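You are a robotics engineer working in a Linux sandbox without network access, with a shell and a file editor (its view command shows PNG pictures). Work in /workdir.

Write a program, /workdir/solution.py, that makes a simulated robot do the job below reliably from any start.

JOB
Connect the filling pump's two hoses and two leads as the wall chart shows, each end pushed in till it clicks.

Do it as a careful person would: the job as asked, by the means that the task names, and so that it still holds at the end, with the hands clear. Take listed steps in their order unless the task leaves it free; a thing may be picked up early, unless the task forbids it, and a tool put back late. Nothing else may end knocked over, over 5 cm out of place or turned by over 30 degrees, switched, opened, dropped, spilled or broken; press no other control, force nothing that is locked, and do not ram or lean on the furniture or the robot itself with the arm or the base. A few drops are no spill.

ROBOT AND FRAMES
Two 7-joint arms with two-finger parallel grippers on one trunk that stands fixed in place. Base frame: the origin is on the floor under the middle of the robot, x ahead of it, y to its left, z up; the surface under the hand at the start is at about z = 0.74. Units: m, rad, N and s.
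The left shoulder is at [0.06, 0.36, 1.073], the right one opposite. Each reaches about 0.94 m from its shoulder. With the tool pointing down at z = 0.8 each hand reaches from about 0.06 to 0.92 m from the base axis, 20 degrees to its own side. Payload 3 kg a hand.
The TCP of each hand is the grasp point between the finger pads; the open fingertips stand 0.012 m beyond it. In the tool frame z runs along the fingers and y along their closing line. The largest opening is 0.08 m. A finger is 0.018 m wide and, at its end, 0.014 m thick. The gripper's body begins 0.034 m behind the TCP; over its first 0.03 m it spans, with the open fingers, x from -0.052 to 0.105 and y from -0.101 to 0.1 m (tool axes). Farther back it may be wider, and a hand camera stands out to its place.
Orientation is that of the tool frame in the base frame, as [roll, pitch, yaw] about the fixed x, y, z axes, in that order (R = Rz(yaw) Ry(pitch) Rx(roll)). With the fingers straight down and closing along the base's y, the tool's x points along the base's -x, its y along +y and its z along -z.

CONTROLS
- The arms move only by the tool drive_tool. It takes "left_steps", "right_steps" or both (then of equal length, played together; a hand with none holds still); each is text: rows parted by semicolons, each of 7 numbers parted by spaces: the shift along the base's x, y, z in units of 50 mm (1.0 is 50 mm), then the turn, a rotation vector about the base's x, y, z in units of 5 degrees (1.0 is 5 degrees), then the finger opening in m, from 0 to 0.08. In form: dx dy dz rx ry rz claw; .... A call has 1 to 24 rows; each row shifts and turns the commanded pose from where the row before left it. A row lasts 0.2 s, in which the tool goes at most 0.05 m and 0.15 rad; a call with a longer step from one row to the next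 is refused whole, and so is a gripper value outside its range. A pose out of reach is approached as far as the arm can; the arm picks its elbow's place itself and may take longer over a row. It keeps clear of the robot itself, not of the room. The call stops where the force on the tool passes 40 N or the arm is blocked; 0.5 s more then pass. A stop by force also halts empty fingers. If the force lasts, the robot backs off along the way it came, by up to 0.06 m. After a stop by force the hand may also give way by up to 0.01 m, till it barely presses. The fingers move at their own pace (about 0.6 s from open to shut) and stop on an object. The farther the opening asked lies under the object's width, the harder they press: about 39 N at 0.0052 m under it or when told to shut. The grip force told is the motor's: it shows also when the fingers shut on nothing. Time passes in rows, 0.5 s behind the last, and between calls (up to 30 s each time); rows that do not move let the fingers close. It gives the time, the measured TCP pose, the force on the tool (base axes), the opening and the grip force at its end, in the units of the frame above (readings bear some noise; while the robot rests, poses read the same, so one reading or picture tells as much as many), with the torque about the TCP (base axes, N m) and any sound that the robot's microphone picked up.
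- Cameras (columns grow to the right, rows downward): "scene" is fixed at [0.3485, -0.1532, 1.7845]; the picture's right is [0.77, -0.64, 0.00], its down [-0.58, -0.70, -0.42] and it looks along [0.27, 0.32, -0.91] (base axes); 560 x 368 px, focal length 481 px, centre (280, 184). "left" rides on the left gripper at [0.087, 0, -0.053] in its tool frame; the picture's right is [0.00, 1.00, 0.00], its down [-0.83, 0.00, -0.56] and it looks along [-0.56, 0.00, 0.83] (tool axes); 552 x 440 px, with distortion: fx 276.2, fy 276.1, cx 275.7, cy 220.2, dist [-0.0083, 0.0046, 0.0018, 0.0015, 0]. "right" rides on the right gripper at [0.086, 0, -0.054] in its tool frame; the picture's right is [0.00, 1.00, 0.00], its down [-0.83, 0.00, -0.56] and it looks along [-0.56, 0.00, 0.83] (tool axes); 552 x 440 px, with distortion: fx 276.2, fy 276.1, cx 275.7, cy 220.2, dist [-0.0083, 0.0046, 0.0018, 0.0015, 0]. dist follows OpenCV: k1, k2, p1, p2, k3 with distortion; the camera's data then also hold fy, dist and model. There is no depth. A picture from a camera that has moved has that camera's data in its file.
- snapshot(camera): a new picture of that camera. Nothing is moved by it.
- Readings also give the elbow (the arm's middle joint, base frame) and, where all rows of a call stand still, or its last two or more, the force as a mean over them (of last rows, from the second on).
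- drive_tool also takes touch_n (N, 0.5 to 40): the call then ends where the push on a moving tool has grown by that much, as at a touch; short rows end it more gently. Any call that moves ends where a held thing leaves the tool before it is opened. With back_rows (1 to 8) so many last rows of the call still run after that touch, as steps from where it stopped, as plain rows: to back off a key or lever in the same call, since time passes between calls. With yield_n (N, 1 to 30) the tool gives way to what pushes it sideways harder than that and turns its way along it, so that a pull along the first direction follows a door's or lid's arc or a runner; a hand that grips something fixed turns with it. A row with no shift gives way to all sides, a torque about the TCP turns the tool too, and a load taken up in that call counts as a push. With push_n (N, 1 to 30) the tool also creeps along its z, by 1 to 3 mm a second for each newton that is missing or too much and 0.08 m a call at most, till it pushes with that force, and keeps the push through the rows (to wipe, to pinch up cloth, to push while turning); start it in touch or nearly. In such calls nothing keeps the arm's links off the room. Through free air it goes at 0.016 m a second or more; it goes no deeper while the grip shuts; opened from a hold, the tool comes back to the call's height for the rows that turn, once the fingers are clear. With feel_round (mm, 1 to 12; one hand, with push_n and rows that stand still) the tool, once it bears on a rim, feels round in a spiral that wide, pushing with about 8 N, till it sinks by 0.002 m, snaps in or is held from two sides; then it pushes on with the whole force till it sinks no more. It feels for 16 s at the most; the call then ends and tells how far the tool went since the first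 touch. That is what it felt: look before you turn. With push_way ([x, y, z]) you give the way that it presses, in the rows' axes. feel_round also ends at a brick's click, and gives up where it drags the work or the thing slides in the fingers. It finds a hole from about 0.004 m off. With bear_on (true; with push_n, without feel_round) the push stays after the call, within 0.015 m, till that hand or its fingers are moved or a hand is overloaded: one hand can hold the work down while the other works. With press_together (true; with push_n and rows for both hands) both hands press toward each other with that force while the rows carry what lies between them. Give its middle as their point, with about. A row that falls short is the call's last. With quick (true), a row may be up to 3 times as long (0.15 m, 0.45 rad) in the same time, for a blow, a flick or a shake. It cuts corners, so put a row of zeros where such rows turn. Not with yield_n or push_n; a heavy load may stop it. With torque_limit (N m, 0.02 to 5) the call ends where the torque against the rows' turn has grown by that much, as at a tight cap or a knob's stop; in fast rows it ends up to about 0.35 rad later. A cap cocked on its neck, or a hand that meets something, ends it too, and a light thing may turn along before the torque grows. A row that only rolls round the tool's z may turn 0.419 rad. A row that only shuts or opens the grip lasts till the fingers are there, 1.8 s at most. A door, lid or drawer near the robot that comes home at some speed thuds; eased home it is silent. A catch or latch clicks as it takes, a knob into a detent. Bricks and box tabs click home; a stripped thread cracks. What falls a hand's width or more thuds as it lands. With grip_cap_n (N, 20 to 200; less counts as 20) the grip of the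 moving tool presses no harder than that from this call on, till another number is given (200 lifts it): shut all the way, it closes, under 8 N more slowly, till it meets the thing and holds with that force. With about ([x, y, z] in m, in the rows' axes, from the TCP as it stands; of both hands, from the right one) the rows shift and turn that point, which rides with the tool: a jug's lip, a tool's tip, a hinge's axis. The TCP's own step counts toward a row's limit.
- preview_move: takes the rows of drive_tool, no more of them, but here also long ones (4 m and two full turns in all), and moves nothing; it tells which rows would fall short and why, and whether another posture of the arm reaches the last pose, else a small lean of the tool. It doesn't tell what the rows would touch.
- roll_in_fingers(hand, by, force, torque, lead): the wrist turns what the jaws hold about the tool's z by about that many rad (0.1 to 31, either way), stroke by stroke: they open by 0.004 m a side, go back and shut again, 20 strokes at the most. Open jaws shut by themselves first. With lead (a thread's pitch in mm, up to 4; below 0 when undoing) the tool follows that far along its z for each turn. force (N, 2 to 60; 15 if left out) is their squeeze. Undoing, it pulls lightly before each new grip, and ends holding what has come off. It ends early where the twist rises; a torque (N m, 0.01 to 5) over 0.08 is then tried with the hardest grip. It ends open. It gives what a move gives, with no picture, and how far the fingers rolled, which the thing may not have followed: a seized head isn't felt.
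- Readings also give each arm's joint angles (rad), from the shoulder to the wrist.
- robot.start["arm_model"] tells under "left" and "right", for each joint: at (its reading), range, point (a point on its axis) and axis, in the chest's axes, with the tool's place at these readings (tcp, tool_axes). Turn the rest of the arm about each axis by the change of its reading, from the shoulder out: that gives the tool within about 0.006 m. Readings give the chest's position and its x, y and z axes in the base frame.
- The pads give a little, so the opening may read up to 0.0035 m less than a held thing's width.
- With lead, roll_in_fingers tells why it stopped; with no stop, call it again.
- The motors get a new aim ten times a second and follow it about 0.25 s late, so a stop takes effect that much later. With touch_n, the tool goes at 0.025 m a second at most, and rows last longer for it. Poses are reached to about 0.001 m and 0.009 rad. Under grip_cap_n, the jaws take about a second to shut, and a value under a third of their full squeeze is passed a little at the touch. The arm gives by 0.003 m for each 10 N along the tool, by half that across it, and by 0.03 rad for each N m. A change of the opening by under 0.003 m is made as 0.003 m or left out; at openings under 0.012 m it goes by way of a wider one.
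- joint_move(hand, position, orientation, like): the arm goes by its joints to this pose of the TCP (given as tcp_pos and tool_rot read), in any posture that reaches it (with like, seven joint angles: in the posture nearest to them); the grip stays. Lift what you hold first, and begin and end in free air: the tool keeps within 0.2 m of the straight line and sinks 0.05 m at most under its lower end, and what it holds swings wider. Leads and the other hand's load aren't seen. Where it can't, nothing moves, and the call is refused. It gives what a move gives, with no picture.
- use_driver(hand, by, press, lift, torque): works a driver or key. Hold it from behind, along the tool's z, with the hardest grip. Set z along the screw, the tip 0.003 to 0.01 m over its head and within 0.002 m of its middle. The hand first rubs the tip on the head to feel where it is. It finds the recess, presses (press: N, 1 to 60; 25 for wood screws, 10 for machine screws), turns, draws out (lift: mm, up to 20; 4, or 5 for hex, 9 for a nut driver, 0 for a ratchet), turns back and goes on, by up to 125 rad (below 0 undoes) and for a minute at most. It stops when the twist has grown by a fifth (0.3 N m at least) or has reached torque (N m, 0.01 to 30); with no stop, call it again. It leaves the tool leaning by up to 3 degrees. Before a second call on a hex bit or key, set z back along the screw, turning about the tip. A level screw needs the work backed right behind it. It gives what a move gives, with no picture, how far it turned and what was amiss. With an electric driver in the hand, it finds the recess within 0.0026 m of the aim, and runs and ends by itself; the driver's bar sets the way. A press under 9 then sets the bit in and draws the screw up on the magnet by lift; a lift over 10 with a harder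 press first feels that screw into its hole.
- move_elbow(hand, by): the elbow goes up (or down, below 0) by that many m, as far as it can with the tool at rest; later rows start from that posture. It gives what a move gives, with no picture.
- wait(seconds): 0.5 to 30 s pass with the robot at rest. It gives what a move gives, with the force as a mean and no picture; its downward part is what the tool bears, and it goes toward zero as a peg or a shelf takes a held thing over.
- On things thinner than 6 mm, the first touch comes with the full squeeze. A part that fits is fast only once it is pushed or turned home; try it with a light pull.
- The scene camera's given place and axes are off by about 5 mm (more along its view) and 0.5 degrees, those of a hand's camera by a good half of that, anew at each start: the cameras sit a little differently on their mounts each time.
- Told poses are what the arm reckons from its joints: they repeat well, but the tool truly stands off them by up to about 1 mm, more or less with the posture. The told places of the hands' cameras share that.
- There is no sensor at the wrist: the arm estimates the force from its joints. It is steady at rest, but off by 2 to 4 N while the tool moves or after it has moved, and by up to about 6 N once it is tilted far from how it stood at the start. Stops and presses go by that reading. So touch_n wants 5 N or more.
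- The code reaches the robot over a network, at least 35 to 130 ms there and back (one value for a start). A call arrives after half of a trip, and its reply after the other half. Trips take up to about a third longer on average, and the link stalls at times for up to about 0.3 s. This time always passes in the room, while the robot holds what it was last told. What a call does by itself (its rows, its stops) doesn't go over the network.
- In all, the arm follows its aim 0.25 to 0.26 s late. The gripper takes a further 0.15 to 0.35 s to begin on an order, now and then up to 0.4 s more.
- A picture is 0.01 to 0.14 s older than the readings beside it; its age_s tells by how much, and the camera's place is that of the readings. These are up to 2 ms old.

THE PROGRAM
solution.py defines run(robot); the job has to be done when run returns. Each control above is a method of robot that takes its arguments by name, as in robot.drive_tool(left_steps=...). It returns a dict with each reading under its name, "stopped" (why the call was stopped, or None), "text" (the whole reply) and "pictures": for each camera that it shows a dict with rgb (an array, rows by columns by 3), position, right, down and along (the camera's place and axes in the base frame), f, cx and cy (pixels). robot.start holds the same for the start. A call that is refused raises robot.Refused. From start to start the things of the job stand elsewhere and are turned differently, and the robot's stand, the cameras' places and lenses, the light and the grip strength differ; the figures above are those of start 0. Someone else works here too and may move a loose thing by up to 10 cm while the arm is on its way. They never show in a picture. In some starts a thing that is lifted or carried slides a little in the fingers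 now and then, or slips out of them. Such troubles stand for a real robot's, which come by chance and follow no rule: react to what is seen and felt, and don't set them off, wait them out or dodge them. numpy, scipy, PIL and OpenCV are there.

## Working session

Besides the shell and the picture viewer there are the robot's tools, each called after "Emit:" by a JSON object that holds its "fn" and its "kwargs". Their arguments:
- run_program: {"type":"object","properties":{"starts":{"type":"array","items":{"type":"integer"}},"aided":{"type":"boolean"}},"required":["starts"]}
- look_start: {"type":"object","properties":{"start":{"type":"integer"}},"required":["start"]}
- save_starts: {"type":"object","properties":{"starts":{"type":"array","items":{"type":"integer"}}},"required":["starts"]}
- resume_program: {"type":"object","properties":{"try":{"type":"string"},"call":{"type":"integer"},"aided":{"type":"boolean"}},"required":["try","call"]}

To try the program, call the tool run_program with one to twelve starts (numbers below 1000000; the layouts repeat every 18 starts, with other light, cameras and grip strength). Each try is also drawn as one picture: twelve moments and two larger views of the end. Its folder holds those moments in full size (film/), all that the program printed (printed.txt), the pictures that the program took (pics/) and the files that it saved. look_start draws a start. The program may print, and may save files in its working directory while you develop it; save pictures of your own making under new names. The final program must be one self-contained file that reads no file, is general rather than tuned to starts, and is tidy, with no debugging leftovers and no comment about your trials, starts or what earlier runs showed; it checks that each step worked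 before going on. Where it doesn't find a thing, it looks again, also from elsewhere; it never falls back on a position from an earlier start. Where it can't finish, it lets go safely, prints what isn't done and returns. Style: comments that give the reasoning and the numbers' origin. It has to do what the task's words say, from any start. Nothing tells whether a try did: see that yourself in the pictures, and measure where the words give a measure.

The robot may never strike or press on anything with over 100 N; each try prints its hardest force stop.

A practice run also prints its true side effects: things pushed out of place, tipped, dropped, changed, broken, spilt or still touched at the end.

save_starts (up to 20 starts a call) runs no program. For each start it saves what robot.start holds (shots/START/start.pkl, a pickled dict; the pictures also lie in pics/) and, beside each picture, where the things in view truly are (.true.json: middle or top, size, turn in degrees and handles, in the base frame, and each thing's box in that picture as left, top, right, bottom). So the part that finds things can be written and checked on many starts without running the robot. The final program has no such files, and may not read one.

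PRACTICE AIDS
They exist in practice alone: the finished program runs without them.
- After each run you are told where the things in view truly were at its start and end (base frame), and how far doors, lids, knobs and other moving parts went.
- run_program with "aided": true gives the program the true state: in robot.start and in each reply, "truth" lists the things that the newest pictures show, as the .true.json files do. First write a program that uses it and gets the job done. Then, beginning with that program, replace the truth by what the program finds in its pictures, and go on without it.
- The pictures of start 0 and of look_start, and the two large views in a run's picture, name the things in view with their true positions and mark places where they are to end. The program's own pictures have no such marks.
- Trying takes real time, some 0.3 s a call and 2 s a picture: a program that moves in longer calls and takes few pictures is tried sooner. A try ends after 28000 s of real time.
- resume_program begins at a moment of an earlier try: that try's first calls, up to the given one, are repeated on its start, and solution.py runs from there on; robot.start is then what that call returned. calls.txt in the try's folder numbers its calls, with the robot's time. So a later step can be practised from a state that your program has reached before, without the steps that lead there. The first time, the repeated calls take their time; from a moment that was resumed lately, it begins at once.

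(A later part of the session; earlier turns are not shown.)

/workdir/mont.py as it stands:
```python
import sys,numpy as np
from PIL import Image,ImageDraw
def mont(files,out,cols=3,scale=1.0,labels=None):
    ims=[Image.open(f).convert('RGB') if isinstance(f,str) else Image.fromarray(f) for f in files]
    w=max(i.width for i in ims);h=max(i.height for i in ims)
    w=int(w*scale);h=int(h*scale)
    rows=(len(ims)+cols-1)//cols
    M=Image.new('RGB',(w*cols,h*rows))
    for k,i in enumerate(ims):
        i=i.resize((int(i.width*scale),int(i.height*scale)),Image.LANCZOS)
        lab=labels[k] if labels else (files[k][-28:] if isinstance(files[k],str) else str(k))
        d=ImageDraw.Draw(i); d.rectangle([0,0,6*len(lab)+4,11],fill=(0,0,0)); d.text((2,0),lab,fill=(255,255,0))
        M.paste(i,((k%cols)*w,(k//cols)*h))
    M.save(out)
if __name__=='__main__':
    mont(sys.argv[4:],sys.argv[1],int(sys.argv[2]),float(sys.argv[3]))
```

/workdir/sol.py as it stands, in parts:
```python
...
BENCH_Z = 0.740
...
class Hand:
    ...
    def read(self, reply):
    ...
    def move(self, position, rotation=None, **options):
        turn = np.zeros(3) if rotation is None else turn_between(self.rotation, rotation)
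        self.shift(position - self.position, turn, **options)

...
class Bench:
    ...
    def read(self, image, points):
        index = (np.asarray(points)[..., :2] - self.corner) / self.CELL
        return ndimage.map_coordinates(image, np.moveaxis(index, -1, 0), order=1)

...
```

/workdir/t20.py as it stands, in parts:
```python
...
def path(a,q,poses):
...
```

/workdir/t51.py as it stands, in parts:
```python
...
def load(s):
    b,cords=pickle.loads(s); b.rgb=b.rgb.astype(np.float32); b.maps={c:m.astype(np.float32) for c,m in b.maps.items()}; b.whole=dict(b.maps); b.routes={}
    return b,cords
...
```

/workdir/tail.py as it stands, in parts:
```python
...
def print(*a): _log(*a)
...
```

```bash
cd /workdir && P=runs/033_start4337/pics; ls $P | tr '\n' ' '; python3 - <<'EOF'
import glob,json
for f in sorted(glob.glob('/workdir/runs/033_start4337/pics/*true*'))[:2]:
    print(f,[t for t in json.load(open(f)) if 'red' in str(t)])
EOF
python3 mont.py v/d.png 2 1.0 $(ls $P/*_scene.png | sort | tail -1) $(ls $P/*_left.png | sort | tail -1); grep -n "def free_lanes" -A 16 sol.py; cat tail.py | head -80
```

```text
374_scene.json 374_scene.png 375_left.json 375_left.png 377_scene.json 377_scene.png 378_left.json 378_left.png 380_scene.json 380_scene.png 381_left.json 381_left.png 794:    def free_lanes(self, cord):
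795-        """Places for the outer plug of a cord that is to be laid straight along the bench, the best first."""
796-        outward = cord.side * Y
797-        spots = lattice(self.face_x - np.arange(0.14, 0.261, 0.01),
798-                        self.middle_y + cord.side * np.arange(0.2, 0.351, 0.015),
799-                        BENCH_Z + cord.radius).reshape(-1, 3)
800-        inner = spots - (cord.length + BODY) * outward
801-        # Putting the outer plug in will draw the inner one along.
802-        drawn = np.linalg.norm(spots - cord.sockets[0].place, axis=1) - (spots - cord.sockets[0].place) @ outward
803-        cost = 15 * sum(weight * self.crowding(cord, places, np.pi / 2 * way * cord.side) for weight, places, way
804-                        in ((1, spots, 1), (0.4, inner, -1), (0.8, inner + np.outer(drawn - 0.04, outward), -1)))
805-        cost += 0.3 * np.abs(self.face_x - 0.19 - spots[:, 0]) + 0.3 * drawn
806-        return spots[cost.argsort()]
807-
808-    def free_spots(self, cord, near):
809-        """(place, yaw) at which to lay a cord's next plug, the best first and none tried before."""
810-        spots = lattice(self.face_x - np.arange(TURN_ROOM, 0.25, 0.005),


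# ======== development hooks ========
import sys as _sys, time as _time, traceback as _tb
_sys.path.insert(0,'/workdir')
import rec as _rec
np.set_printoptions(precision=1,suppress=True,linewidth=200)
_run=run; _LOG=[]; _R=[None]
def _log(*a): _LOG.append('%4d '%len(getattr(_R[0],'log',[]) if not isinstance(_R[0],_rec.Replay) else range(_R[0].i+1))+' '.join(str(x) for x in a))
print_=print
def print(*a): _log(*a)
def _tp(cord,near):
    T=getattr(_R[0],'truth',None) if not isinstance(_R[0],_rec.Replay) else None
    n=cord.colour+(' coupling' if 'hose' in cord.name else ' plug')
    if not T or n not in T: return None
    return min(T[n],key=lambda t:np.linalg.norm(np.array(t['centre'])-near))
def _og(s,hand,seen,front):
    t=_tp(seen.cord,seen.centre); hand.look(); t2=_tp(seen.cord,seen.centre)
    m='   grasp %s yaw %.0f fit %.2f front %s gap %.1f'%(hand.name[0],np.degrees(wrap(seen.yaw)),seen.fit,front*1e3,hand.gap*1e3)
    if t:
        e=seen.centre+heading(seen.yaw)*seen.cord.pin/2-t['centre']; m+=' err along/side/z %s tilt %s z %.0f -> %s z %.0f'%(np.array([e@heading(seen.yaw),e@heading(seen.yaw+np.pi/2),e[2]])*1e3,t['tilt'],(t['centre'][2]-.74)*1e3,t2['tilt'],(t2['centre'][2]-.74)*1e3)
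    _log(m)
def _oa(s,hand,socket,hole,front):
    hand.look(); t=_tp(socket.cord,hand.position)
    m='   aim hole-survey %s'%((hole-socket.place)*1e3)
    if t: m+=' true-believed %s true z-790 %.0f tilt %s'%((t['centre']-(hand.position+front+(socket.cord.pin/2-.015)*X))*1e3,t['centre'][2]*1e3-790,t['tilt'])
    _log(m)
_C=[None]
def _ow(s,hand,pose):
    if not _WAY or hand.position[2]<1.0 or hand.position[2]<pose[0][2]-.02: return
    cord=_C[0]; r=s.robot.snapshot(camera='scene'); n=cord.colour+(' coupling' if cord.is_hose else ' plug')
    ts=[t for t in r.get('truth',[]) if t['name']==n and np.linalg.norm(np.array(t['centre'])-hand.position)>.04]
    hi=[(t['name'],round(t['centre'][2]-.74,3)) for t in r.get('truth',[]) if ('plug' in t['name'] or 'coupling' in t['name']) and t['name']!=n and .76<t['centre'][2] and abs(t['centre'][2]-.79)>.002]
    _log('   way hand',(hand.position-[0,0,.74])*1e3,'far',[((np.array(t['centre'])-[0,0,.74])*1e3).round().tolist()+[t['tilt']] for t in ts])
    if hi: _log('HOOK',hi)
Job.on_crossings=lambda s,cr:_log('X',' | '.join(c.colour[:3]+':'+' '.join('%s%s'%('u' if u else 'O',o.colour[:3]) for d,o,u in v) for c,v in cr.items() if v))
_WAY=True
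Job.on_way=_ow; Job.on_grasp=_og; Job.on_aim=_oa
def _wrapm(name,f):
    old=getattr(Job,name)
    def g(s,*a,**k):
        r=old(s,*a,**k); f(s,r,*a,**k); return r
    setattr(Job,name,g)
_wrapm('push',lambda s,r,d,f,l,F:_log('push',d.name,'%.4f -> %.4f'%(f,r[0]),r[1]))
_wrapm('grasp',lambda s,r,h,g:_log('   grip',h.name[0],g.place*1e3,'yaw %.0f tilt %.0f open %.0f behind %s'%(np.degrees(g.yaw),np.degrees(g.tilt),g.opening*1e3,g.behind and round(g.behind,3)),'height',r and round(r*1e3,1),'z %.1f gap %.1f'%(h.position[2]*1e3,h.gap*1e3)))
_rl=Job.relocate
def _rl2(s,hand,poses,grip,plug):
    _log('   plan plug',plug.centre[:2]*1e3,'yaw %.0f fit %.2f raised %.1f'%(np.degrees(wrap(plug.yaw)),plug.fit,grip.raised*1e3),'UNSEEN %.0f'%(plug.unseen*1e3) if plug.unseen else '','to',poses[-1][0][:2]*1e3); _C[0]=plug.cord; return _rl(s,hand,poses,grip,plug)
_rk=Hand.rock
def _rk2(s,p,f):
    c=_rk(s,p,f); _log('      rock',np.degrees(turn_between(attitude(0,TILT),s.rotation))[1:].round().astype(int).tolist().__repr__().replace(' ',''),'to face %.1f'%((s.position[0]-_J[0].face_x)*1e3),'click',c,'gap %.1f'%(s.gap*1e3),s.stopped); return c
Hand.rock=_rk2
Job.relocate=_rl2
_N=[0]
def _sv(s,r,*a):
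    _N[0]+=1
    if not isinstance(_R[0],_rec.Replay): cv2.imwrite('bench%02d.jpg'%_N[0],(np.clip(s.bench.rgb[...,::-1]*.8,0,1)*255).astype(np.uint8))
    _log('survey',_N[0])
_wrapm('survey',_sv)
_drive=drive
def drive(ways,*a,**k):
    p0={h:h.position.copy() for h in ways}; n0=sum(h.pops for h in ways)
    _drive(ways,*a,**k); c=any(h.clicked for h in ways)
    if sum(h.pops for h in ways)>n0: _log('!! POP')
    for h,(d,w) in ways.items():
        e=h.position-p0[h]-d
        if k.get('touch_n',0) in(9,24,27) : _log('      push',k['touch_n'],'to face %.1f'%((h.position[0]-_J[0].face_x)*1e3),'stopped',h.stopped,'click',c,'gap %.1f'%(h.gap*1e3))
        elif 'touch_n' not in k and 'push_n' not in k and (h.stopped or np.linalg.norm(e)>.011 and np.linalg.norm(d)>0): _log('      !! move',h.name,'short',e*1e3,'at',h.position*1e3,'stopped',h.stopped)
_J=[None]; _init=Job.__init__
def _ji(s,r): _J[0]=s; _init(s,r)
Job.__init__=_ji
def run(robot):
    r=robot if hasattr(type(robot),'_out') else _rec.Rec(robot); _R[0]=r; t0=_time.process_time()
    if r is not robot: r.__dict__['i_']=0
    try: _run(r)
    except Exception: _log(_tb.format_exc()); print_(_tb.format_exc()[-700:])
    finally:
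        if r is not robot: r.save(); open('dev.txt','w').write('\n'.join(_LOG)+'\n')
    print_('clicks',sum('clicked into' in l for l in _LOG),'takes',sum('taking' in l for l in _LOG),'lifts',sum('lifting' in l for l in _LOG),'snags',sum('snagged' in l for l in _LOG),'drags',sum('dragged' in l for l in _LOG),'hooks',sum('HOOK' in l for l in _LOG),'moves',sum('moving a plug' in l for l in _LOG),'rocks',sum(' rock ' in l for l in _LOG),'aims',sum(' aim ' in l for l in _LOG),'odd',sum('!!' in l for l in _LOG),'cpu %.0f'%(_time.process_time()-t0),[l for l in _LOG if 'Stopped' in l or 'Not done' in l][:2])
```

View /workdir/v/d.png

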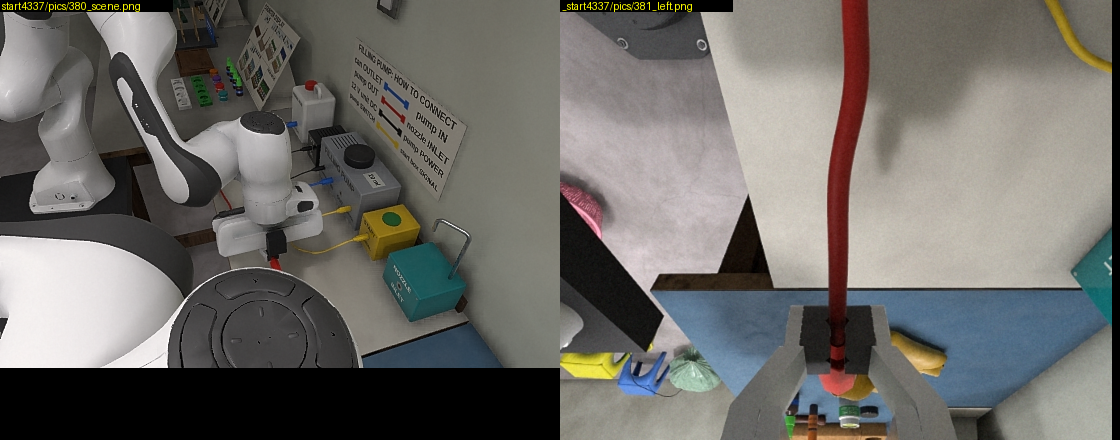

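```bash
cd /workdir && cat > t61.py <<'EOF'
import glob,re,ast,numpy as np
rows=[]
for f in sorted(glob.glob('runs/0*/dev.txt')):
    if int(f[5:8])<17: continue
    L=open(f).read().splitlines(); cord=None
    for i,l in enumerate(L):
        m=re.search(r'(\w+ \w+): lifting',l)
        if m: cord=m.group(1); plan=None; grip=None
        if 'plan plug' in l: plan=l
        if '   grip ' in l: grip=l
        m=re.search(r'way hand \[(.*?)\] far (.*)',l)
        if m and cord and plan and grip:
            h=np.array(m.group(1).split(),float); far=ast.literal_eval(m.group(2))
            far=[t for t in far if np.linalg.norm(np.array(t[:3])-h)>200]
            if not far: continue
            t=min(far,key=lambda t:t[2])
            to=np.array(re.search(r'to \[(.*?)\]',plan).group(1).split(),float)
            yaw=float(re.search(r'yaw (-?\d+)',grip).group(1)); beh=float(re.search(r'behind (\S+)',grip).group(1)); tilt=float(re.search(r'tilt (\S+)',grip).group(1))
            py=float(re.search(r'yaw (-?\d+)',plan).group(1))
            d=np.array(t[:2])-h[:2]; a=np.radians(yaw)
            u=np.array([np.cos(a),np.sin(a)]); along=d@u; side=d@[-u[1],u[0]]
            rows.append((f[5:-8],cord,yaw,py,beh,along,side,t[2],h[0]-to[0]))
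for kind in ('red hose','blue hose','black lead','yellow lead'):
    R=[r for r in rows if r[1]==kind and r[7]>15]
    s=np.array([r[6] for r in R]); a=np.abs([r[5] for r in R])
    print(kind,len(R),'side mean %.0f sd %.0f min %.0f max %.0f'%(s.mean(),s.std(),s.min(),s.max()),'|side| pct 50/90/97',np.percentile(abs(s),[50,90,97]).round(),'along %.0f sd %.0f'%(a.mean(),a.std()))
    print('   lanes (hand x - lane x; 70 = frontmost):',np.unique(np.round([r[8] for r in R],-1),return_counts=True))
for r in sorted(rows,key=lambda r:-abs(r[6]))[:14]: print(r[0],r[1],'hand yaw %.0f plug yaw %.0f behind %.3f along %.0f side %.0f z %.0f lane %.0f'%r[2:])
EOF
python3 t61.py
```

```text
red hose 49 side mean 3 sd 30 min -73 max 88 |side| pct 50/90/97 [15. 53. 70.] along 102 sd 22
   lanes (hand x - lane x; 70 = frontmost): (array([ 0., 20., 40., 50., 60., 70.]), array([24,  1,  2,  5, 14,  3]))
blue hose 23 side mean 4 sd 17 min -37 max 40 |side| pct 50/90/97 [ 8. 32. 38.] along 113 sd 37
   lanes (hand x - lane x; 70 = frontmost): (array([-0., 20., 40., 50., 60., 70.]), array([12,  1,  1,  2,  4,  3]))
black lead 35 side mean -1 sd 13 min -36 max 25 |side| pct 50/90/97 [ 8. 20. 25.] along 46 sd 23
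   lanes (hand x - lane x; 70 = frontmost): (array([-50., -30., -20.,   0.,  10.,  20.,  60.,  70.]), array([ 4,  1,  1, 18,  1,  4,  2,  4]))
yellow lead 20 side mean 6 sd 24 min -29 max 85 |side| pct 50/90/97 [ 7. 34. 59.] along 53 sd 33
   lanes (hand x - lane x; 70 = frontmost): (array([-50.,   0.,  20.,  60.,  70.]), array([ 1, 11,  3,  1,  4]))
025_start55 red hose hand yaw -50 plug yaw -50 behind 0.000 along -65 side 88 z 115 lane 0
024_start56 yellow lead hand yaw 118 plug yaw 118 behind 0.000 along -98 side 85 z 104 lane 1
025_start55 red hose hand yaw 58 plug yaw 79 behind 0.031 along -91 side -73 z 93 lane 41
024_start58 red hose hand yaw 55 plug yaw 80 behind 0.175 along -116 side -67 z 101 lane 0
025_start55 red hose hand yaw -50 plug yaw -50 behind 0.000 along -187 side 65 z 131 lane 20
025_start55 red hose hand yaw 58 plug yaw 79 behind 0.031 along -85 side -54 z 23 lane -0
025_start55 red hose hand yaw -50 plug yaw -50 behind 0.000 along -62 side 52 z 36 lane 1
024_start60 red hose hand yaw 107 plug yaw 107 behind 0.000 along -89 side 52 z 109 lane 0
024_start58 red hose hand yaw 55 plug yaw 80 behind 0.175 along -84 side -48 z 23 lane 0
026_start73 red hose hand yaw -100 plug yaw -100 behind 0.000 along -151 side -41 z 119 lane 0
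024_start60 blue hose hand yaw 108 plug yaw 108 behind 0.000 along -115 side 40 z 35 lane -1
024_start56 yellow lead hand yaw 118 plug yaw 118 behind 0.000 along -65 side 39 z 22 lane 0
024_start62 blue hose hand yaw 70 plug yaw 70 behind 0.000 along -55 side -37 z 32 lane 0
026_start72 black lead hand yaw -79 plug yaw -71 behind 0.047 along -8 side -36 z 76 lane -50
```

```bash
cd /workdir && cat > solution.py <<'EOF'
import numpy as np
def run(robot):
    s=robot.start
    print('t',s['time'],'tcp',s['left_tcp_pos'],np.round(np.degrees(s['left_tool_rot'])),'gap',s['left_finger_gap'])
    for k in range(8):
        r=robot.snapshot(camera='scene')
        print(k,[t['centre'] for t in r.get('truth',[]) if t['name']=='red coupling'])
        if k==0: robot.snapshot(camera='left')
EOF
```

```text
(no output)
```

Emit:
{"fn": "resume_program", "kwargs": {"try": "032_start4337", "call": 328, "aided": true}}

```text
start 4337: the program ran to its end; ended at 539 s after 9 calls; force stops 0; side effects: delivery hose is still touched; picture: runs/034_start4337/film.png
truly, at the start (base frame, m): blue hose middle [0.482, 0.12, 0.744]; blue coupling middle [0.497, 0.403, 0.748], turned -166.0 degrees; blue coupling middle [0.467, -0.162, 0.748], turned -124.0 degrees; red hose middle [0.533, 0.06, 0.744]; red coupling middle [0.543, 0.343, 0.748], turned -153.0 degrees; red coupling middle [0.524, -0.223, 0.748], turned -19.0 degrees; black lead middle [0.602, 0.283, 0.743]; black plug middle [0.556, 0.467, 0.746], turned 56.0 degrees; black plug middle [0.649, 0.099, 0.746], turned 43.0 degrees; yellow lead middle [0.596, 0.07, 0.743]; yellow plug middle [0.587, 0.262, 0.746], turned 28.0 degrees; yellow plug middle [0.587, -0.122, 0.746], turned 77.0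 degrees; light switch rocker middle [0.833, 0.2, 1.243], turned to 7.0 degrees (shut -7.0, open 7.0); yellow switch box middle [0.717, -0.08, 0.787], turned -88.0 degrees; white supply can middle [0.742, 0.438, 0.838], turned -83.0 degrees; power unit middle [0.728, 0.294, 0.785], turned -85.0 degrees
truly, at the end (base frame, m): blue hose middle [0.585, 0.29, 0.763]; blue coupling middle [0.715, 0.436, 0.79], turned 144.0 degrees; blue coupling middle [0.715, 0.134, 0.79], turned -35.0 degrees; red hose middle [0.471, 0.279, 1.041]; red coupling middle [0.473, 0.29, 0.763], turned -13.0 degrees; red coupling middle [0.47, 0.153, 1.248], turned 177.0 degrees; black lead middle [0.615, 0.25, 0.767]; black plug middle [0.711, 0.293, 0.79], turned -100.0 degrees; black plug middle [0.711, 0.192, 0.79], turned 88.0 degrees; yellow lead middle [0.615, -0.024, 0.767]; yellow plug middle [0.714, 0.018, 0.79], turned -132.0 degrees; yellow plug middle [0.714, -0.08, 0.79], turned -93.0 degrees; tester spray middle [0.376, -0.702, 0.779], turned -90.0 degrees; yellow cloth middle [0.529, -0.498, 0.758], its own corners [[0.488, -0.56, 0.743], [0.463, -0.434, 0.764], [0.56, -0.522, 0.782], [0.589, -0.623, 0.742]], 27% lying open; light switch rocker middle [0.833, 0.2, 1.243], turned to 7.0 degrees (shut -7.0, open 7.0); white tester jar middle [0.496, -0.732, 0.766], turned -90.0 degrees
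truly, parts that move: light switch rocker turns from -7 (shut) to 7 (open) degrees: 7 at the start, 7 to 7 on the way, 7 at the end
t 538.2 tcp [0.4712, 0.192, 1.2529] [180.   8.  90.] gap 0.0049
0 [[0.473, 0.29, 0.763], [0.47, 0.153, 1.248]]
1 [[0.473, 0.29, 0.763], [0.47, 0.153, 1.248]]
2 [[0.473, 0.29, 0.763], [0.47, 0.153, 1.248]]
3 [[0.473, 0.29, 0.763], [0.47, 0.153, 1.248]]
4 [[0.473, 0.29, 0.763], [0.47, 0.153, 1.248]]
5 [[0.473, 0.29, 0.763], [0.47, 0.153, 1.248]]
6 [[0.473, 0.29, 0.763], [0.47, 0.153, 1.248]]
7 [[0.473, 0.29, 0.763], [0.47, 0.153, 1.248]]
```

```bash
cd /workdir && cat > t62.py <<'EOF'
import glob,re,ast,pickle,numpy as np,sys
rows=[]
for f in sorted(glob.glob('runs/0*/dev.txt')):
    if int(f[5:8])<int(sys.argv[1]): continue
    L=open(f).read().splitlines()
    try: log=pickle.load(open(f[:-7]+'log.pkl','rb'))
    except Exception: continue
    done=set()
    for i,l in enumerate(L):
        m=re.search(r'(\w+) hose: clicked into pump',l)
        if m: done.add(m.group(1))
        m=re.search(r'(\w+) hose: lifting',l)
        if not m: continue
        col=m.group(1)
        j=next((j for j in range(i,len(L)) if ' survey ' in L[j]),None)
        if j is None: continue
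        seg=L[i:j]; ways=[s for s in seg if 'way hand' in s]
        if not ways: continue
        hx=float(re.search(r'way hand \[(.*?)\]',ways[0]).group(1).split()[0])
        to=np.array(re.search(r'to \[(.*?)\]',seg[1]).group(1).split(),float)
        n=int(L[j].split()[0]); ps=[]
        for k in range(n-6,n):
            ps+=[np.array(t['centre'])*1e3 for t in log[k][2].get('truth',[]) if t['name']==col+' coupling']
        far=[p for p in ps if abs(p[1]-to[1])>250]
        if not far: rows.append((f[5:-8],col,hx-to[0],np.nan,np.nan,bool(done),'?')); continue
        nxt=[re.sub(r'.*hose: ','',s)[:4] for s in L[j:] if col+' hose:' in s]
        rows.append((f[5:-8],col,hx-to[0],far[0][0]-to[0],far[0][2]-740,bool(done),' '.join(nxt)))
d=np.array([r[3] for r in rows]); print(len(d),'far x - lane: mean %.0f sd %.0f'%(np.nanmean(d),np.nanstd(d)),np.sort(d)[:8].round(),np.sort(d[~np.isnan(d)])[-5:].round())
for r in sorted(rows,key=lambda r:r[2]):
    if r[5]: print(r[0][-8:],r[1],'lane %.0f dx %.0f z %.0f'%r[2:5],r[6].replace('taki clic','C'))
EOF
python3 t62.py 22
```

```text
37 far x - lane: mean 1 sd 21 [-58. -47. -29. -24. -22. -17. -14. -11.] [25. 28. 28. 33. 43.]
_start58 red lane 50 dx -8 z 8 C C
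_start62 red lane 50 dx -4 z 8 C taki movi C
_start55 red lane 50 dx 20 z 8 C taki movi C
_start77 red lane 50 dx -58 z 8 C C
_start97 red lane 59 dx 6 z 9 C C
_start90 red lane 59 dx -22 z 8 C C
_start75 red lane 60 dx -11 z 8 C C
_start79 red lane 60 dx -4 z 9 C C
_start96 blue lane 60 dx 43 z 8 C C
_start56 blue lane 60 dx 5 z 8 C C
_start82 red lane 60 dx -7 z 8 C C
_start95 red lane 60 dx -47 z 8 C C
_start88 red lane 60 dx 21 z 9 C C
_start87 red lane 60 dx 33 z 9 C C
start107 red lane 60 dx 21 z 8 C C
_start84 blue lane 60 dx 28 z 8 C C
_start94 red lane 60 dx -29 z 8 C C
_start85 red lane 60 dx 3 z 8 C C
_start73 red lane 60 dx -14 z 8 C C
_start93 red lane 61 dx 14 z 9 C C
_start83 red lane 61 dx -11 z 8 C C
_start60 blue lane 61 dx 22 z 8 C C
_start92 blue lane 70 dx -1 z 8 C taki C
_start91 red lane 71 dx -4 z 8 C C
_start72 red lane 71 dx 6 z 8 C C
```

```bash
cd /workdir && cat > t63.py <<'EOF'
import glob,re,json,pickle,numpy as np
cases={'538.2':None}
cases={}
for pat in ('026_start77','028_start95','028_start96','027_start87','028_start94','027_start90'):
    f='runs/'+pat+'/dev.txt'; L=open(f).read().splitlines(); log=pickle.load(open(f[:-7]+'log.pkl','rb'))
    i=[i for i,l in enumerate(L) if 'hose: lifting' in l][-1]
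    col=re.search(r'(\w+) hose',L[i]).group(1)
    to=np.array(re.search(r'to \[(.*?)\]',L[i+1]).group(1).split(),float)/1e3
    g=next(l for l in L[i:] if '   grip ' in l); beh=float(re.search(r'behind (\S+)',g).group(1))
    ws=[l for l in L[i:] if 'way hand' in l]; n=int(ws[0].split()[0])
    h='left' if ' grip l' in g else 'right'
    # the last move of the lay-down gives the hand's final attitude
    k=next(k for k in range(n,len(log)) if log[k][0]=='drive_tool' and log[k][2][h+'_tcp_pos'][2]<0.80)
    end=log[k][2]; top=log[n-1][2]
    side=float(np.sign(end[h+'_tcp_pos'][1]-top[h+'_tcp_pos'][1]))
    cases['%.1f'%top['time']]=dict(col=col,hand=h,end=end[h+'_tcp_pos'],rot=end[h+'_tool_rot'],hanging=0.55-beh,side=side)
    print(pat,n,top['time'],open('runs/'+pat+'/calls.txt').read().splitlines()[n-1],cases['%.1f'%top['time']])
cases['533.6']=dict(col='red',hand='left',end=[0.471,-0.205,0.793],rot=[np.pi,np.radians(8),np.pi/2],hanging=0.511,side=-1.0)
json.dump(cases,open('cases.json','w'))
EOF
python3 t63.py | cut -c1-230
cat > solution.py <<'EOF'
import sys,json,numpy as np
sys.path.insert(0,'/workdir')
import sol as S
from sol import Z,Y,X,BENCH_Z,Rotation
class H(S.Hand):
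    def __init__(s,robot,name):
        s.robot,s.name,s.opening,s.pops=robot,name,0.0,0; s.read(robot.start)
def run(robot):
    C=json.load(open('/workdir/cases.json')); c=C[min(C,key=lambda k:abs(float(k)-robot.start['time']))]
    h=H(robot,c['hand']); R=Rotation.from_euler('xyz',c['rot']).as_matrix()
    end=np.array(c['end'])-0.04*Z; L=c['hanging']; side=c['side']
    def far():
        for cam in ('scene','left','right'):
            p=[np.array(t['centre']) for t in robot.snapshot(camera=cam).get('truth',[]) if t['name']==c['col']+' coupling']
            p=[q for q in p if np.linalg.norm(q-h.position)>0.25]
            if p: return ((p[0]-[end[0],end[1]-side*L,BENCH_Z])*[1e3,-side*1e3,1e3]).round().astype(int).tolist()
    V=json.load(open('/workdir/variants.json'))
    for name,pts in V:
        # pts: (share of the length before the end, height as a share of the length, inward shift)
        P=[end-a*L*side*Y+(b*L-0.02*b)*Z+dx*X for a,b,dx in pts]
        top=np.append(P[0][:2],BENCH_Z+L+0.07)
        h.move(top,R,step=0.03,smooth=True); out=[]
        for p in P+[end+0.04*Z]:
            h.move(p,R,step=0.03,smooth=True); out.append(far())
        print(name,*out)
        h.move(np.array([end[0]+0.06,end[1]-0.6*L*side,BENCH_Z+L+0.07]),R,step=0.03,smooth=True)
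EOF
cat > variants.json <<'EOF'
[["old ",[[0.78,1,0]]],
 ["0.96",[[0.96,1,0]]],
 ["arc ",[[0.96,1,0],[0.48,0.66,0]]],
 ["old ",[[0.78,1,0]]],
 ["arc8",[[0.80,1,0],[0.32,0.62,0]]],
 ["diag",[[0.96,1,0.03],[0.48,0.66,0.015]]]]
EOF
```

```text
Traceback (most recent call last):
  File "/workdir/t63.py", line 15, in <module>
    side=float(np.sign(end[h+'_tcp_pos'][1]-top[h+'_tcp_pos'][1]))
                                            ~~~^^^^^^^^^^^^^^
KeyError: 'left_tcp_pos'
```

Emit:
{"fn": "resume_program", "kwargs": {"try": "032_start4337", "call": 327, "aided": true}}

```text
start 4337: the program crashed; ended at 534 s after 0 calls; force stops 0; side effects: delivery hose is still touched; picture: runs/035_start4337/film.png
truly, at the start (base frame, m): blue hose middle [0.482, 0.12, 0.744]; blue coupling middle [0.497, 0.403, 0.748], turned -166.0 degrees; blue coupling middle [0.467, -0.162, 0.748], turned -124.0 degrees; red hose middle [0.533, 0.06, 0.744]; red coupling middle [0.543, 0.343, 0.748], turned -153.0 degrees; red coupling middle [0.524, -0.223, 0.748], turned -19.0 degrees; black lead middle [0.602, 0.283, 0.743]; black plug middle [0.556, 0.467, 0.746], turned 56.0 degrees; black plug middle [0.649, 0.099, 0.746], turned 43.0 degrees; yellow lead middle [0.596, 0.07, 0.743]; yellow plug middle [0.587, 0.262, 0.746], turned 28.0 degrees; yellow plug middle [0.587, -0.122, 0.746], turned 77.0 degrees; light switch rocker middle [0.833, 0.2, 1.243], turned to 7.0 degrees (shut -7.0, open 7.0); yellow switch box middle [0.717, -0.08, 0.787], turned -88.0 degrees; white supply can middle [0.742, 0.438, 0.838], turned -83.0 degrees; power unit middle [0.728, 0.294, 0.785], turned -85.0 degrees
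truly, at the end (base frame, m): blue hose middle [0.585, 0.29, 0.763]; blue coupling middle [0.715, 0.436, 0.79], turned 144.0 degrees; blue coupling middle [0.715, 0.134, 0.79], turned -35.0 degrees; red hose middle [0.471, 0.262, 1.109]; red coupling middle [0.472, 0.271, 0.829], turned -14.0 degrees; black lead middle [0.615, 0.25, 0.767]; black plug middle [0.711, 0.293, 0.79], turned -100.0 degrees; black plug middle [0.711, 0.192, 0.79], turned 88.0 degrees; yellow lead middle [0.615, -0.024, 0.767]; yellow plug middle [0.714, 0.018, 0.79], turned -132.0 degrees; yellow plug middle [0.714, -0.08, 0.79], turned -93.0 degrees; tester spray middle [0.376, -0.702, 0.779], turned -90.0 degrees; yellow cloth middle [0.529, -0.498, 0.758], its own corners [[0.488, -0.56, 0.743], [0.463, -0.434, 0.764], [0.56, -0.522, 0.782], [0.589, -0.623, 0.742]], 27% lying open; light switch rocker middle [0.833, 0.2, 1.243], turned to 7.0 degrees (shut -7.0, open 7.0); white tester jar middle [0.496, -0.732, 0.766], turned -90.0 degrees
truly, parts that move: light switch rocker turns from -7 (shut) to 7 (open) degrees: 7 at the start, 7 to 7 on the way, 7 at the end
Traceback (most recent call last):
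  File "solution.py", line 9, in run
    C=json.load(open('/workdir/cases.json')); c=C[min(C,key=lambda k:abs(float(k)-robot.start['time']))]
                ~~~~^^^^^^^^^^^^^^^^^^^^^^^
FileNotFoundError: [Errno 2] No such file or directory: '/workdir/cases.json'
```

```bash
cd /workdir && python3 - <<'EOF'
s=open('t63.py').read()
s=s.replace("top=log[n-1][2]","n=max(j for j in range(n) if log[j][0]=='drive_tool')+1; top=log[n-1][2]")
open('t63.py','w').write(s)
EOF
python3 t63.py | cut -c1-200
```

```text
026_start77 383 612.9 383 613.2 s snapshot {'col': 'red', 'hand': 'left', 'end': [0.481, -0.2088, 0.7935], 'rot': [-3.138, 0.14, 1.569], 'hanging': 0.519, 'side': -1.0}
028_start95 338 557.4 338 557.5 s snapshot {'col': 'red', 'hand': 'left', 'end': [0.4721, -0.2091, 0.7933], 'rot': [-3.14, 0.143, 1.569], 'hanging': 0.519, 'side': -1.0}
028_start96 455 755.0 455 755.0 s snapshot {'col': 'blue', 'hand': 'left', 'end': [0.5219, 0.5528, 0.7933], 'rot': [-3.141, 0.143, -1.572], 'hanging': 0.55, 'side': 1.0}
027_start87 408 670.4 408 670.5 s snapshot {'col': 'red', 'hand': 'left', 'end': [0.5219, -0.1499, 0.7926], 'rot': [-3.14, 0.141, 1.573], 'hanging': 0.503, 'side': -1.0}
028_start94 458 749.2 458 754.0 s drive_tool {'col': 'red', 'hand': 'left', 'end': [0.4716, -0.2042, 0.793], 'rot': [3.138, 0.14, 1.571], 'hanging': 0.503, 'side': -1.0}
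027_start90 471 780.1 471 780.2 s snapshot {'col': 'red', 'hand': 'left', 'end': [0.4718, 0.3103, 0.7949], 'rot': [3.141, 0.452, 1.576], 'hanging': 0.55, 'side': 1.0}
```

Emit:
{"fn": "resume_program", "kwargs": {"try": "032_start4337", "call": 327, "aided": true}}

```text
start 4337: the program ran to its end; ended at 689 s after 53 calls; force stops 0; side effects: delivery hose is still touched; picture: runs/036_start4337/film.png
truly, at the start (base frame, m): blue hose middle [0.482, 0.12, 0.744]; blue coupling middle [0.497, 0.403, 0.748], turned -166.0 degrees; blue coupling middle [0.467, -0.162, 0.748], turned -124.0 degrees; red hose middle [0.533, 0.06, 0.744]; red coupling middle [0.543, 0.343, 0.748], turned -153.0 degrees; red coupling middle [0.524, -0.223, 0.748], turned -19.0 degrees; black lead middle [0.602, 0.283, 0.743]; black plug middle [0.556, 0.467, 0.746], turned 56.0 degrees; black plug middle [0.649, 0.099, 0.746], turned 43.0 degrees; yellow lead middle [0.596, 0.07, 0.743]; yellow plug middle [0.587, 0.262, 0.746], turned 28.0 degrees; yellow plug middle [0.587, -0.122, 0.746], turned 77.0 degrees; light switch rocker middle [0.833, 0.2, 1.243], turned to 7.0 degrees (shut -7.0, open 7.0); yellow switch box middle [0.717, -0.08, 0.787], turned -88.0 degrees; white supply can middle [0.742, 0.438, 0.838], turned -83.0 degrees; power unit middle [0.728, 0.294, 0.785], turned -85.0 degrees
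truly, at the end (base frame, m): blue hose middle [0.585, 0.29, 0.763]; blue coupling middle [0.715, 0.436, 0.79], turned 144.0 degrees; blue coupling middle [0.715, 0.134, 0.79], turned -41.0 degrees; red hose middle [0.536, 0.152, 1.097]; red coupling middle [0.545, 0.133, 0.817], turned 46.0 degrees; red coupling middle [0.53, 0.063, 1.315], turned 179.0 degrees; black lead middle [0.615, 0.25, 0.767]; black plug middle [0.711, 0.293, 0.79], turned -100.0 degrees; black plug middle [0.711, 0.192, 0.79], turned 88.0 degrees; yellow lead middle [0.615, -0.024, 0.767]; yellow plug middle [0.714, 0.018, 0.79], turned -131.0 degrees; yellow plug middle [0.714, -0.08, 0.79], turned -93.0 degrees; light switch rocker middle [0.833, 0.2, 1.243], turned to 7.0 degrees (shut -7.0, open 7.0); tester spray middle [0.376, -0.702, 0.779], turned -90.0 degrees; yellow cloth middle [0.529, -0.498, 0.758], its own corners [[0.488, -0.56, 0.743], [0.463, -0.434, 0.764], [0.56, -0.522, 0.782], [0.589, -0.623, 0.742]], 27% lying open; white tester jar middle [0.496, -0.732, 0.766], turned -90.0 degrees
truly, parts that move: light switch rocker turns from -7 (shut) to 7 (open) degrees: 7 at the start, 7 to 7 on the way, 7 at the end
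old  [-1, -15, 23] [-134, -361, -370]
0.96 [16, 68, 23] [38, 10, 8]
arc  [1, 51, 22] [-2, 121, 9] [-3, 12, 8]
old  [-7, -36, 23] [-96, -327, -366]
arc8 [15, -11, 23] [46, 59, 9] [33, 10, 9]
diag [29, 51, 22] [41, 123, 9] [24, 10, 9]
```

```bash
cd /workdir && cat > variants.json <<'EOF'
[["old  ",[[0.78,1,0]]],
 ["flat8",[[0.80,1,0],[0.20,0.64,0]]],
 ["flat9",[[0.92,1,0],[0.30,0.64,0]]],
 ["0.96 ",[[0.96,1,0]]],
 ["flat8",[[0.80,1,0],[0.20,0.64,0]]],
 ["flat9",[[0.92,1,0],[0.30,0.64,0]]]]
EOF
```

```text
(no output)
```

Emit:
{"fn": "resume_program", "kwargs": {"try": "032_start4337", "call": 327, "aided": true}}

```text
start 4337: the program ran to its end; ended at 690 s after 54 calls; force stops 0; side effects: delivery hose is still touched; picture: runs/037_start4337/film.png
truly, at the start (base frame, m): blue hose middle [0.482, 0.12, 0.744]; blue coupling middle [0.497, 0.403, 0.748], turned -166.0 degrees; blue coupling middle [0.467, -0.162, 0.748], turned -124.0 degrees; red hose middle [0.533, 0.06, 0.744]; red coupling middle [0.543, 0.343, 0.748], turned -153.0 degrees; red coupling middle [0.524, -0.223, 0.748], turned -19.0 degrees; black lead middle [0.602, 0.283, 0.743]; black plug middle [0.556, 0.467, 0.746], turned 56.0 degrees; black plug middle [0.649, 0.099, 0.746], turned 43.0 degrees; yellow lead middle [0.596, 0.07, 0.743]; yellow plug middle [0.587, 0.262, 0.746], turned 28.0 degrees; yellow plug middle [0.587, -0.122, 0.746], turned 77.0 degrees; light switch rocker middle [0.833, 0.2, 1.243], turned to 7.0 degrees (shut -7.0, open 7.0); yellow switch box middle [0.717, -0.08, 0.787], turned -88.0 degrees; white supply can middle [0.742, 0.438, 0.838], turned -83.0 degrees; power unit middle [0.728, 0.294, 0.785], turned -85.0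 degrees
truly, at the end (base frame, m): blue hose middle [0.585, 0.29, 0.763]; blue coupling middle [0.715, 0.436, 0.79], turned 144.0 degrees; blue coupling middle [0.715, 0.134, 0.79], turned -36.0 degrees; red hose middle [0.539, 0.157, 1.099]; red coupling middle [0.551, 0.146, 0.819], turned 51.0 degrees; red coupling middle [0.531, 0.063, 1.316], turned 179.0 degrees; black lead middle [0.615, 0.25, 0.767]; black plug middle [0.711, 0.293, 0.79], turned -100.0 degrees; black plug middle [0.711, 0.192, 0.79], turned 88.0 degrees; yellow lead middle [0.615, -0.024, 0.767]; yellow plug middle [0.714, 0.018, 0.79], turned -132.0 degrees; yellow plug middle [0.714, -0.08, 0.79], turned -93.0 degrees; light switch rocker middle [0.833, 0.2, 1.243], turned to 7.0 degrees (shut -7.0, open 7.0); tester spray middle [0.376, -0.702, 0.779], turned -90.0 degrees; yellow cloth middle [0.529, -0.498, 0.758], its own corners [[0.488, -0.56, 0.743], [0.463, -0.434, 0.764], [0.56, -0.522, 0.782], [0.589, -0.623, 0.742]], 27% lying open; white tester jar middle [0.496, -0.732, 0.766], turned -90.0 degrees
truly, parts that move: light switch rocker turns from -7 (shut) to 7 (open) degrees: 7 at the start, 7 to 7 on the way, 7 at the end
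old   [0, -15, 23] [-127, -350, -369]
flat8 [16, -13, 23] [29, -5, 10] [24, 10, 9]
flat9 [-2, 35, 22] [-4, 42, 9] [-3, 12, 9]
0.96  [-4, 54, 23] [-30, 11, 8]
flat8 [5, -28, 23] [12, -7, 9] [10, 12, 9]
flat9 [2, 34, 23] [3, 44, 9] [3, 12, 8]
```

Emit:
{"fn": "resume_program", "kwargs": {"try": "026_start77", "call": 383, "aided": true}}

```text
start 77: the program ran to its end; ended at 773 s after 52 calls; force stops 0; side effects: delivery hose is still touched; picture: runs/038_start77/film.png
truly, at the start (base frame, m): blue hose middle [0.442, 0.111, 0.744]; blue coupling middle [0.43, 0.393, 0.748], turned -160.0 degrees; blue coupling middle [0.453, -0.172, 0.748], turned -118.0 degrees; red hose middle [0.553, 0.038, 0.744]; red coupling middle [0.523, 0.32, 0.748], turned -151.0 degrees; red coupling middle [0.583, -0.243, 0.748], turned -9.0 degrees; black lead middle [0.569, 0.244, 0.743]; black plug middle [0.55, 0.433, 0.746], turned 44.0 degrees; black plug middle [0.615, 0.061, 0.746], turned 40.0 degrees; yellow lead middle [0.581, -0.004, 0.743]; yellow plug middle [0.548, 0.185, 0.746], turned 52.0 degrees; yellow plug middle [0.621, -0.191, 0.746], turned 87.0 degrees; yellow switch box middle [0.751, -0.08, 0.787], turned -92.0 degrees; nozzle stand middle [0.742, -0.227, 0.853], turned -82.0 degrees; power unit middle [0.738, 0.308, 0.785], turned -95.0 degrees; filling pump middle [0.776, 0.105, 0.817], turned -90.0 degrees
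truly, at the end (base frame, m): blue hose middle [0.588, 0.295, 0.764]; blue coupling middle [0.715, 0.448, 0.79], turned 156.0 degrees; blue coupling middle [0.715, 0.134, 0.79], turned 83.0 degrees; red hose middle [0.548, 0.172, 1.108]; red coupling middle [0.561, 0.178, 0.829], turned 1.0 degrees; black lead middle [0.615, 0.258, 0.769]; black plug middle [0.712, 0.31, 0.79], turned 140.0 degrees; black plug middle [0.712, 0.192, 0.79], turned 90.0 degrees; yellow lead middle [0.615, -0.025, 0.767]; yellow plug middle [0.714, 0.018, 0.79], turned 167.0 degrees; yellow plug middle [0.714, -0.08, 0.79], turned -81.0 degrees; tester spray middle [0.376, -0.702, 0.779], turned -90.0 degrees; yellow cloth middle [0.529, -0.498, 0.758], its own corners [[0.487, -0.56, 0.743], [0.463, -0.434, 0.764], [0.56, -0.522, 0.782], [0.589, -0.623, 0.742]], 27% lying open; white tester jar middle [0.496, -0.732, 0.766], turned -90.0 degrees
old   [1, -19, 23] [-58, 3, 8]
flat8 [-6, 4, 23] [20, -26, 9] [24, 6, 8]
flat9 [-8, 68, 23] [-1, 41, 10] [1, 8, 8]
0.96  [-8, 90, 23] [9, 7, 8]
flat8 [-8, 4, 23] [2, -12, 10] [4, 8, 8]
flat9 [-10, 68, 23] [-7, 42, 10] [-5, 7, 8]
```

Emit:
{"fn": "resume_program", "kwargs": {"try": "028_start95", "call": 338, "aided": true}}

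```text
start 95: the program ran to its end; ended at 719 s after 52 calls; force stops 1, the hardest at 40 N; side effects: delivery hose is still touched; picture: runs/039_start95/film.png
truly, at the start (base frame, m): blue hose middle [0.442, 0.111, 0.744]; blue coupling middle [0.43, 0.393, 0.748], turned -160.0 degrees; blue coupling middle [0.453, -0.172, 0.748], turned -118.0 degrees; red hose middle [0.553, 0.038, 0.744]; red coupling middle [0.523, 0.32, 0.748], turned -151.0 degrees; red coupling middle [0.583, -0.243, 0.748], turned -9.0 degrees; black lead middle [0.569, 0.244, 0.743]; black plug middle [0.55, 0.433, 0.746], turned 44.0 degrees; black plug middle [0.615, 0.061, 0.746], turned 40.0 degrees; yellow lead middle [0.581, -0.004, 0.743]; yellow plug middle [0.548, 0.185, 0.746], turned 52.0 degrees; yellow plug middle [0.621, -0.191, 0.746], turned 87.0 degrees; light switch rocker middle [0.834, 0.2, 1.243], turned to 7.0 degrees (shut -7.0, open 7.0)
truly, at the end (base frame, m): blue hose middle [0.588, 0.296, 0.764]; blue coupling middle [0.715, 0.448, 0.79], turned 114.0 degrees; blue coupling middle [0.715, 0.134, 0.79], turned 66.0 degrees; red hose middle [0.532, 0.17, 1.108]; red coupling middle [0.534, 0.177, 0.828], turned -14.0 degrees; black lead middle [0.615, 0.258, 0.769]; black plug middle [0.712, 0.31, 0.79], turned 155.0 degrees; black plug middle [0.712, 0.192, 0.79], turned 90.0 degrees; yellow lead middle [0.614, -0.025, 0.767]; yellow plug middle [0.714, 0.018, 0.79], turned 178.0 degrees; yellow plug middle [0.714, -0.08, 0.79], turned 85.0 degrees; light switch rocker middle [0.834, 0.2, 1.243], turned to 7.0 degrees (shut -7.0, open 7.0); tester spray middle [0.376, -0.702, 0.779], turned -90.0 degrees; yellow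 cloth middle [0.529, -0.498, 0.758], its own corners [[0.487, -0.56, 0.743], [0.463, -0.434, 0.764], [0.56, -0.522, 0.782], [0.589, -0.623, 0.742]], 27% lying open; white tester jar middle [0.496, -0.732, 0.766], turned -90.0 degrees
truly, parts that move: light switch rocker turns from -7 (shut) to 7 (open) degrees: 7 at the start, 7 to 7 on the way, 7 at the end
old   [1, -28, 23] [-26, 3, 8]
flat8 [-2, -1, 23] [9, -17, 9] [11, 4, 9]
flat9 [-6, 64, 23] [3, 38, 9] [3, 5, 9]
0.96  [-11, 79, 23] [-5, 5, 9]
flat8 [-13, -4, 23] [-11, -13, 10] [-11, 5, 9]
flat9 [-16, 55, 23] [-12, 39, 10] [-10, 4, 9]
```

Emit:
{"fn": "resume_program", "kwargs": {"try": "028_start96", "call": 455, "aided": true}}

```text
start 96: the program ran to its end; ended at 914 s after 52 calls; force stops 0; side effects: suction hose a is still touched; picture: runs/040_start96/film.png
truly, at the start (base frame, m): blue hose middle [0.569, 0.209, 0.745]; blue coupling middle [0.507, 0.485, 0.748], turned -150.0 degrees; blue coupling middle [0.634, -0.067, 0.748], turned -121.0 degrees; red hose middle [0.598, 0.263, 0.747]; red coupling middle [0.552, 0.541, 0.748], turned 7.0 degrees; red coupling middle [0.695, 0.0, 0.752], turned -153.0 degrees; black lead middle [0.586, 0.271, 0.743]; black plug middle [0.637, 0.454, 0.746], turned -138.0 degrees; black plug middle [0.534, 0.089, 0.746], turned -66.0 degrees; yellow lead middle [0.681, 0.087, 0.743]; yellow plug middle [0.687, 0.279, 0.746], turned 33.0 degrees; yellow plug middle [0.676, -0.105, 0.746], turned 29.0 degrees; white supply can middle [0.747, 0.535, 0.838], turned -86.0 degrees; power unit middle [0.778, 0.397, 0.785], turned -85.0 degrees; yellow switch box middle [0.801, 0.006, 0.787], turned -83.0 degrees; filling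 pump middle [0.798, 0.208, 0.817], turned -92.0 degrees
truly, at the end (base frame, m): blue hose middle [0.579, 0.125, 1.131]; blue coupling middle [0.581, 0.233, 1.354], turned -77.0 degrees; blue coupling middle [0.578, 0.105, 0.85], turned 87.0 degrees; red hose middle [0.637, 0.028, 0.765]; red coupling middle [0.765, 0.179, 0.79], turned -91.0 degrees; red coupling middle [0.765, -0.127, 0.79], turned -90.0 degrees; black lead middle [0.665, 0.353, 0.767]; black plug middle [0.76, 0.396, 0.791], turned -4.0 degrees; black plug middle [0.762, 0.295, 0.79], turned 90.0 degrees; yellow lead middle [0.667, 0.069, 0.765]; yellow plug middle [0.764, 0.121, 0.79], turned 175.0 degrees; yellow plug middle [0.764, 0.003, 0.79], turned 87.0 degrees; tester spray middle [0.426, -0.602, 0.779], turned -90.0 degrees; white tester jar middle [0.546, -0.632, 0.766], turned -90.0 degrees; yellow cloth middle [0.579, -0.398, 0.758], its own corners [[0.537, -0.46, 0.743], [0.513, -0.334, 0.764], [0.61, -0.422, 0.782], [0.639, -0.523, 0.742]], 27% lying open
old   [-2, -7, 34] [40, 1, 8]
flat8 [-3, -11, 32] [-5, -27, 10] [-6, 3, 8]
flat9 [2, 55, 32] [-2, 31, 10] [-2, 3, 8]
0.96  [3, 77, 33] [-1, 3, 8]
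flat8 [2, -11, 33] [-5, -27, 10] [-7, 2, 8]
flat9 [14, 23, 111] [37, -94, 8] [37, -94, 8]
```

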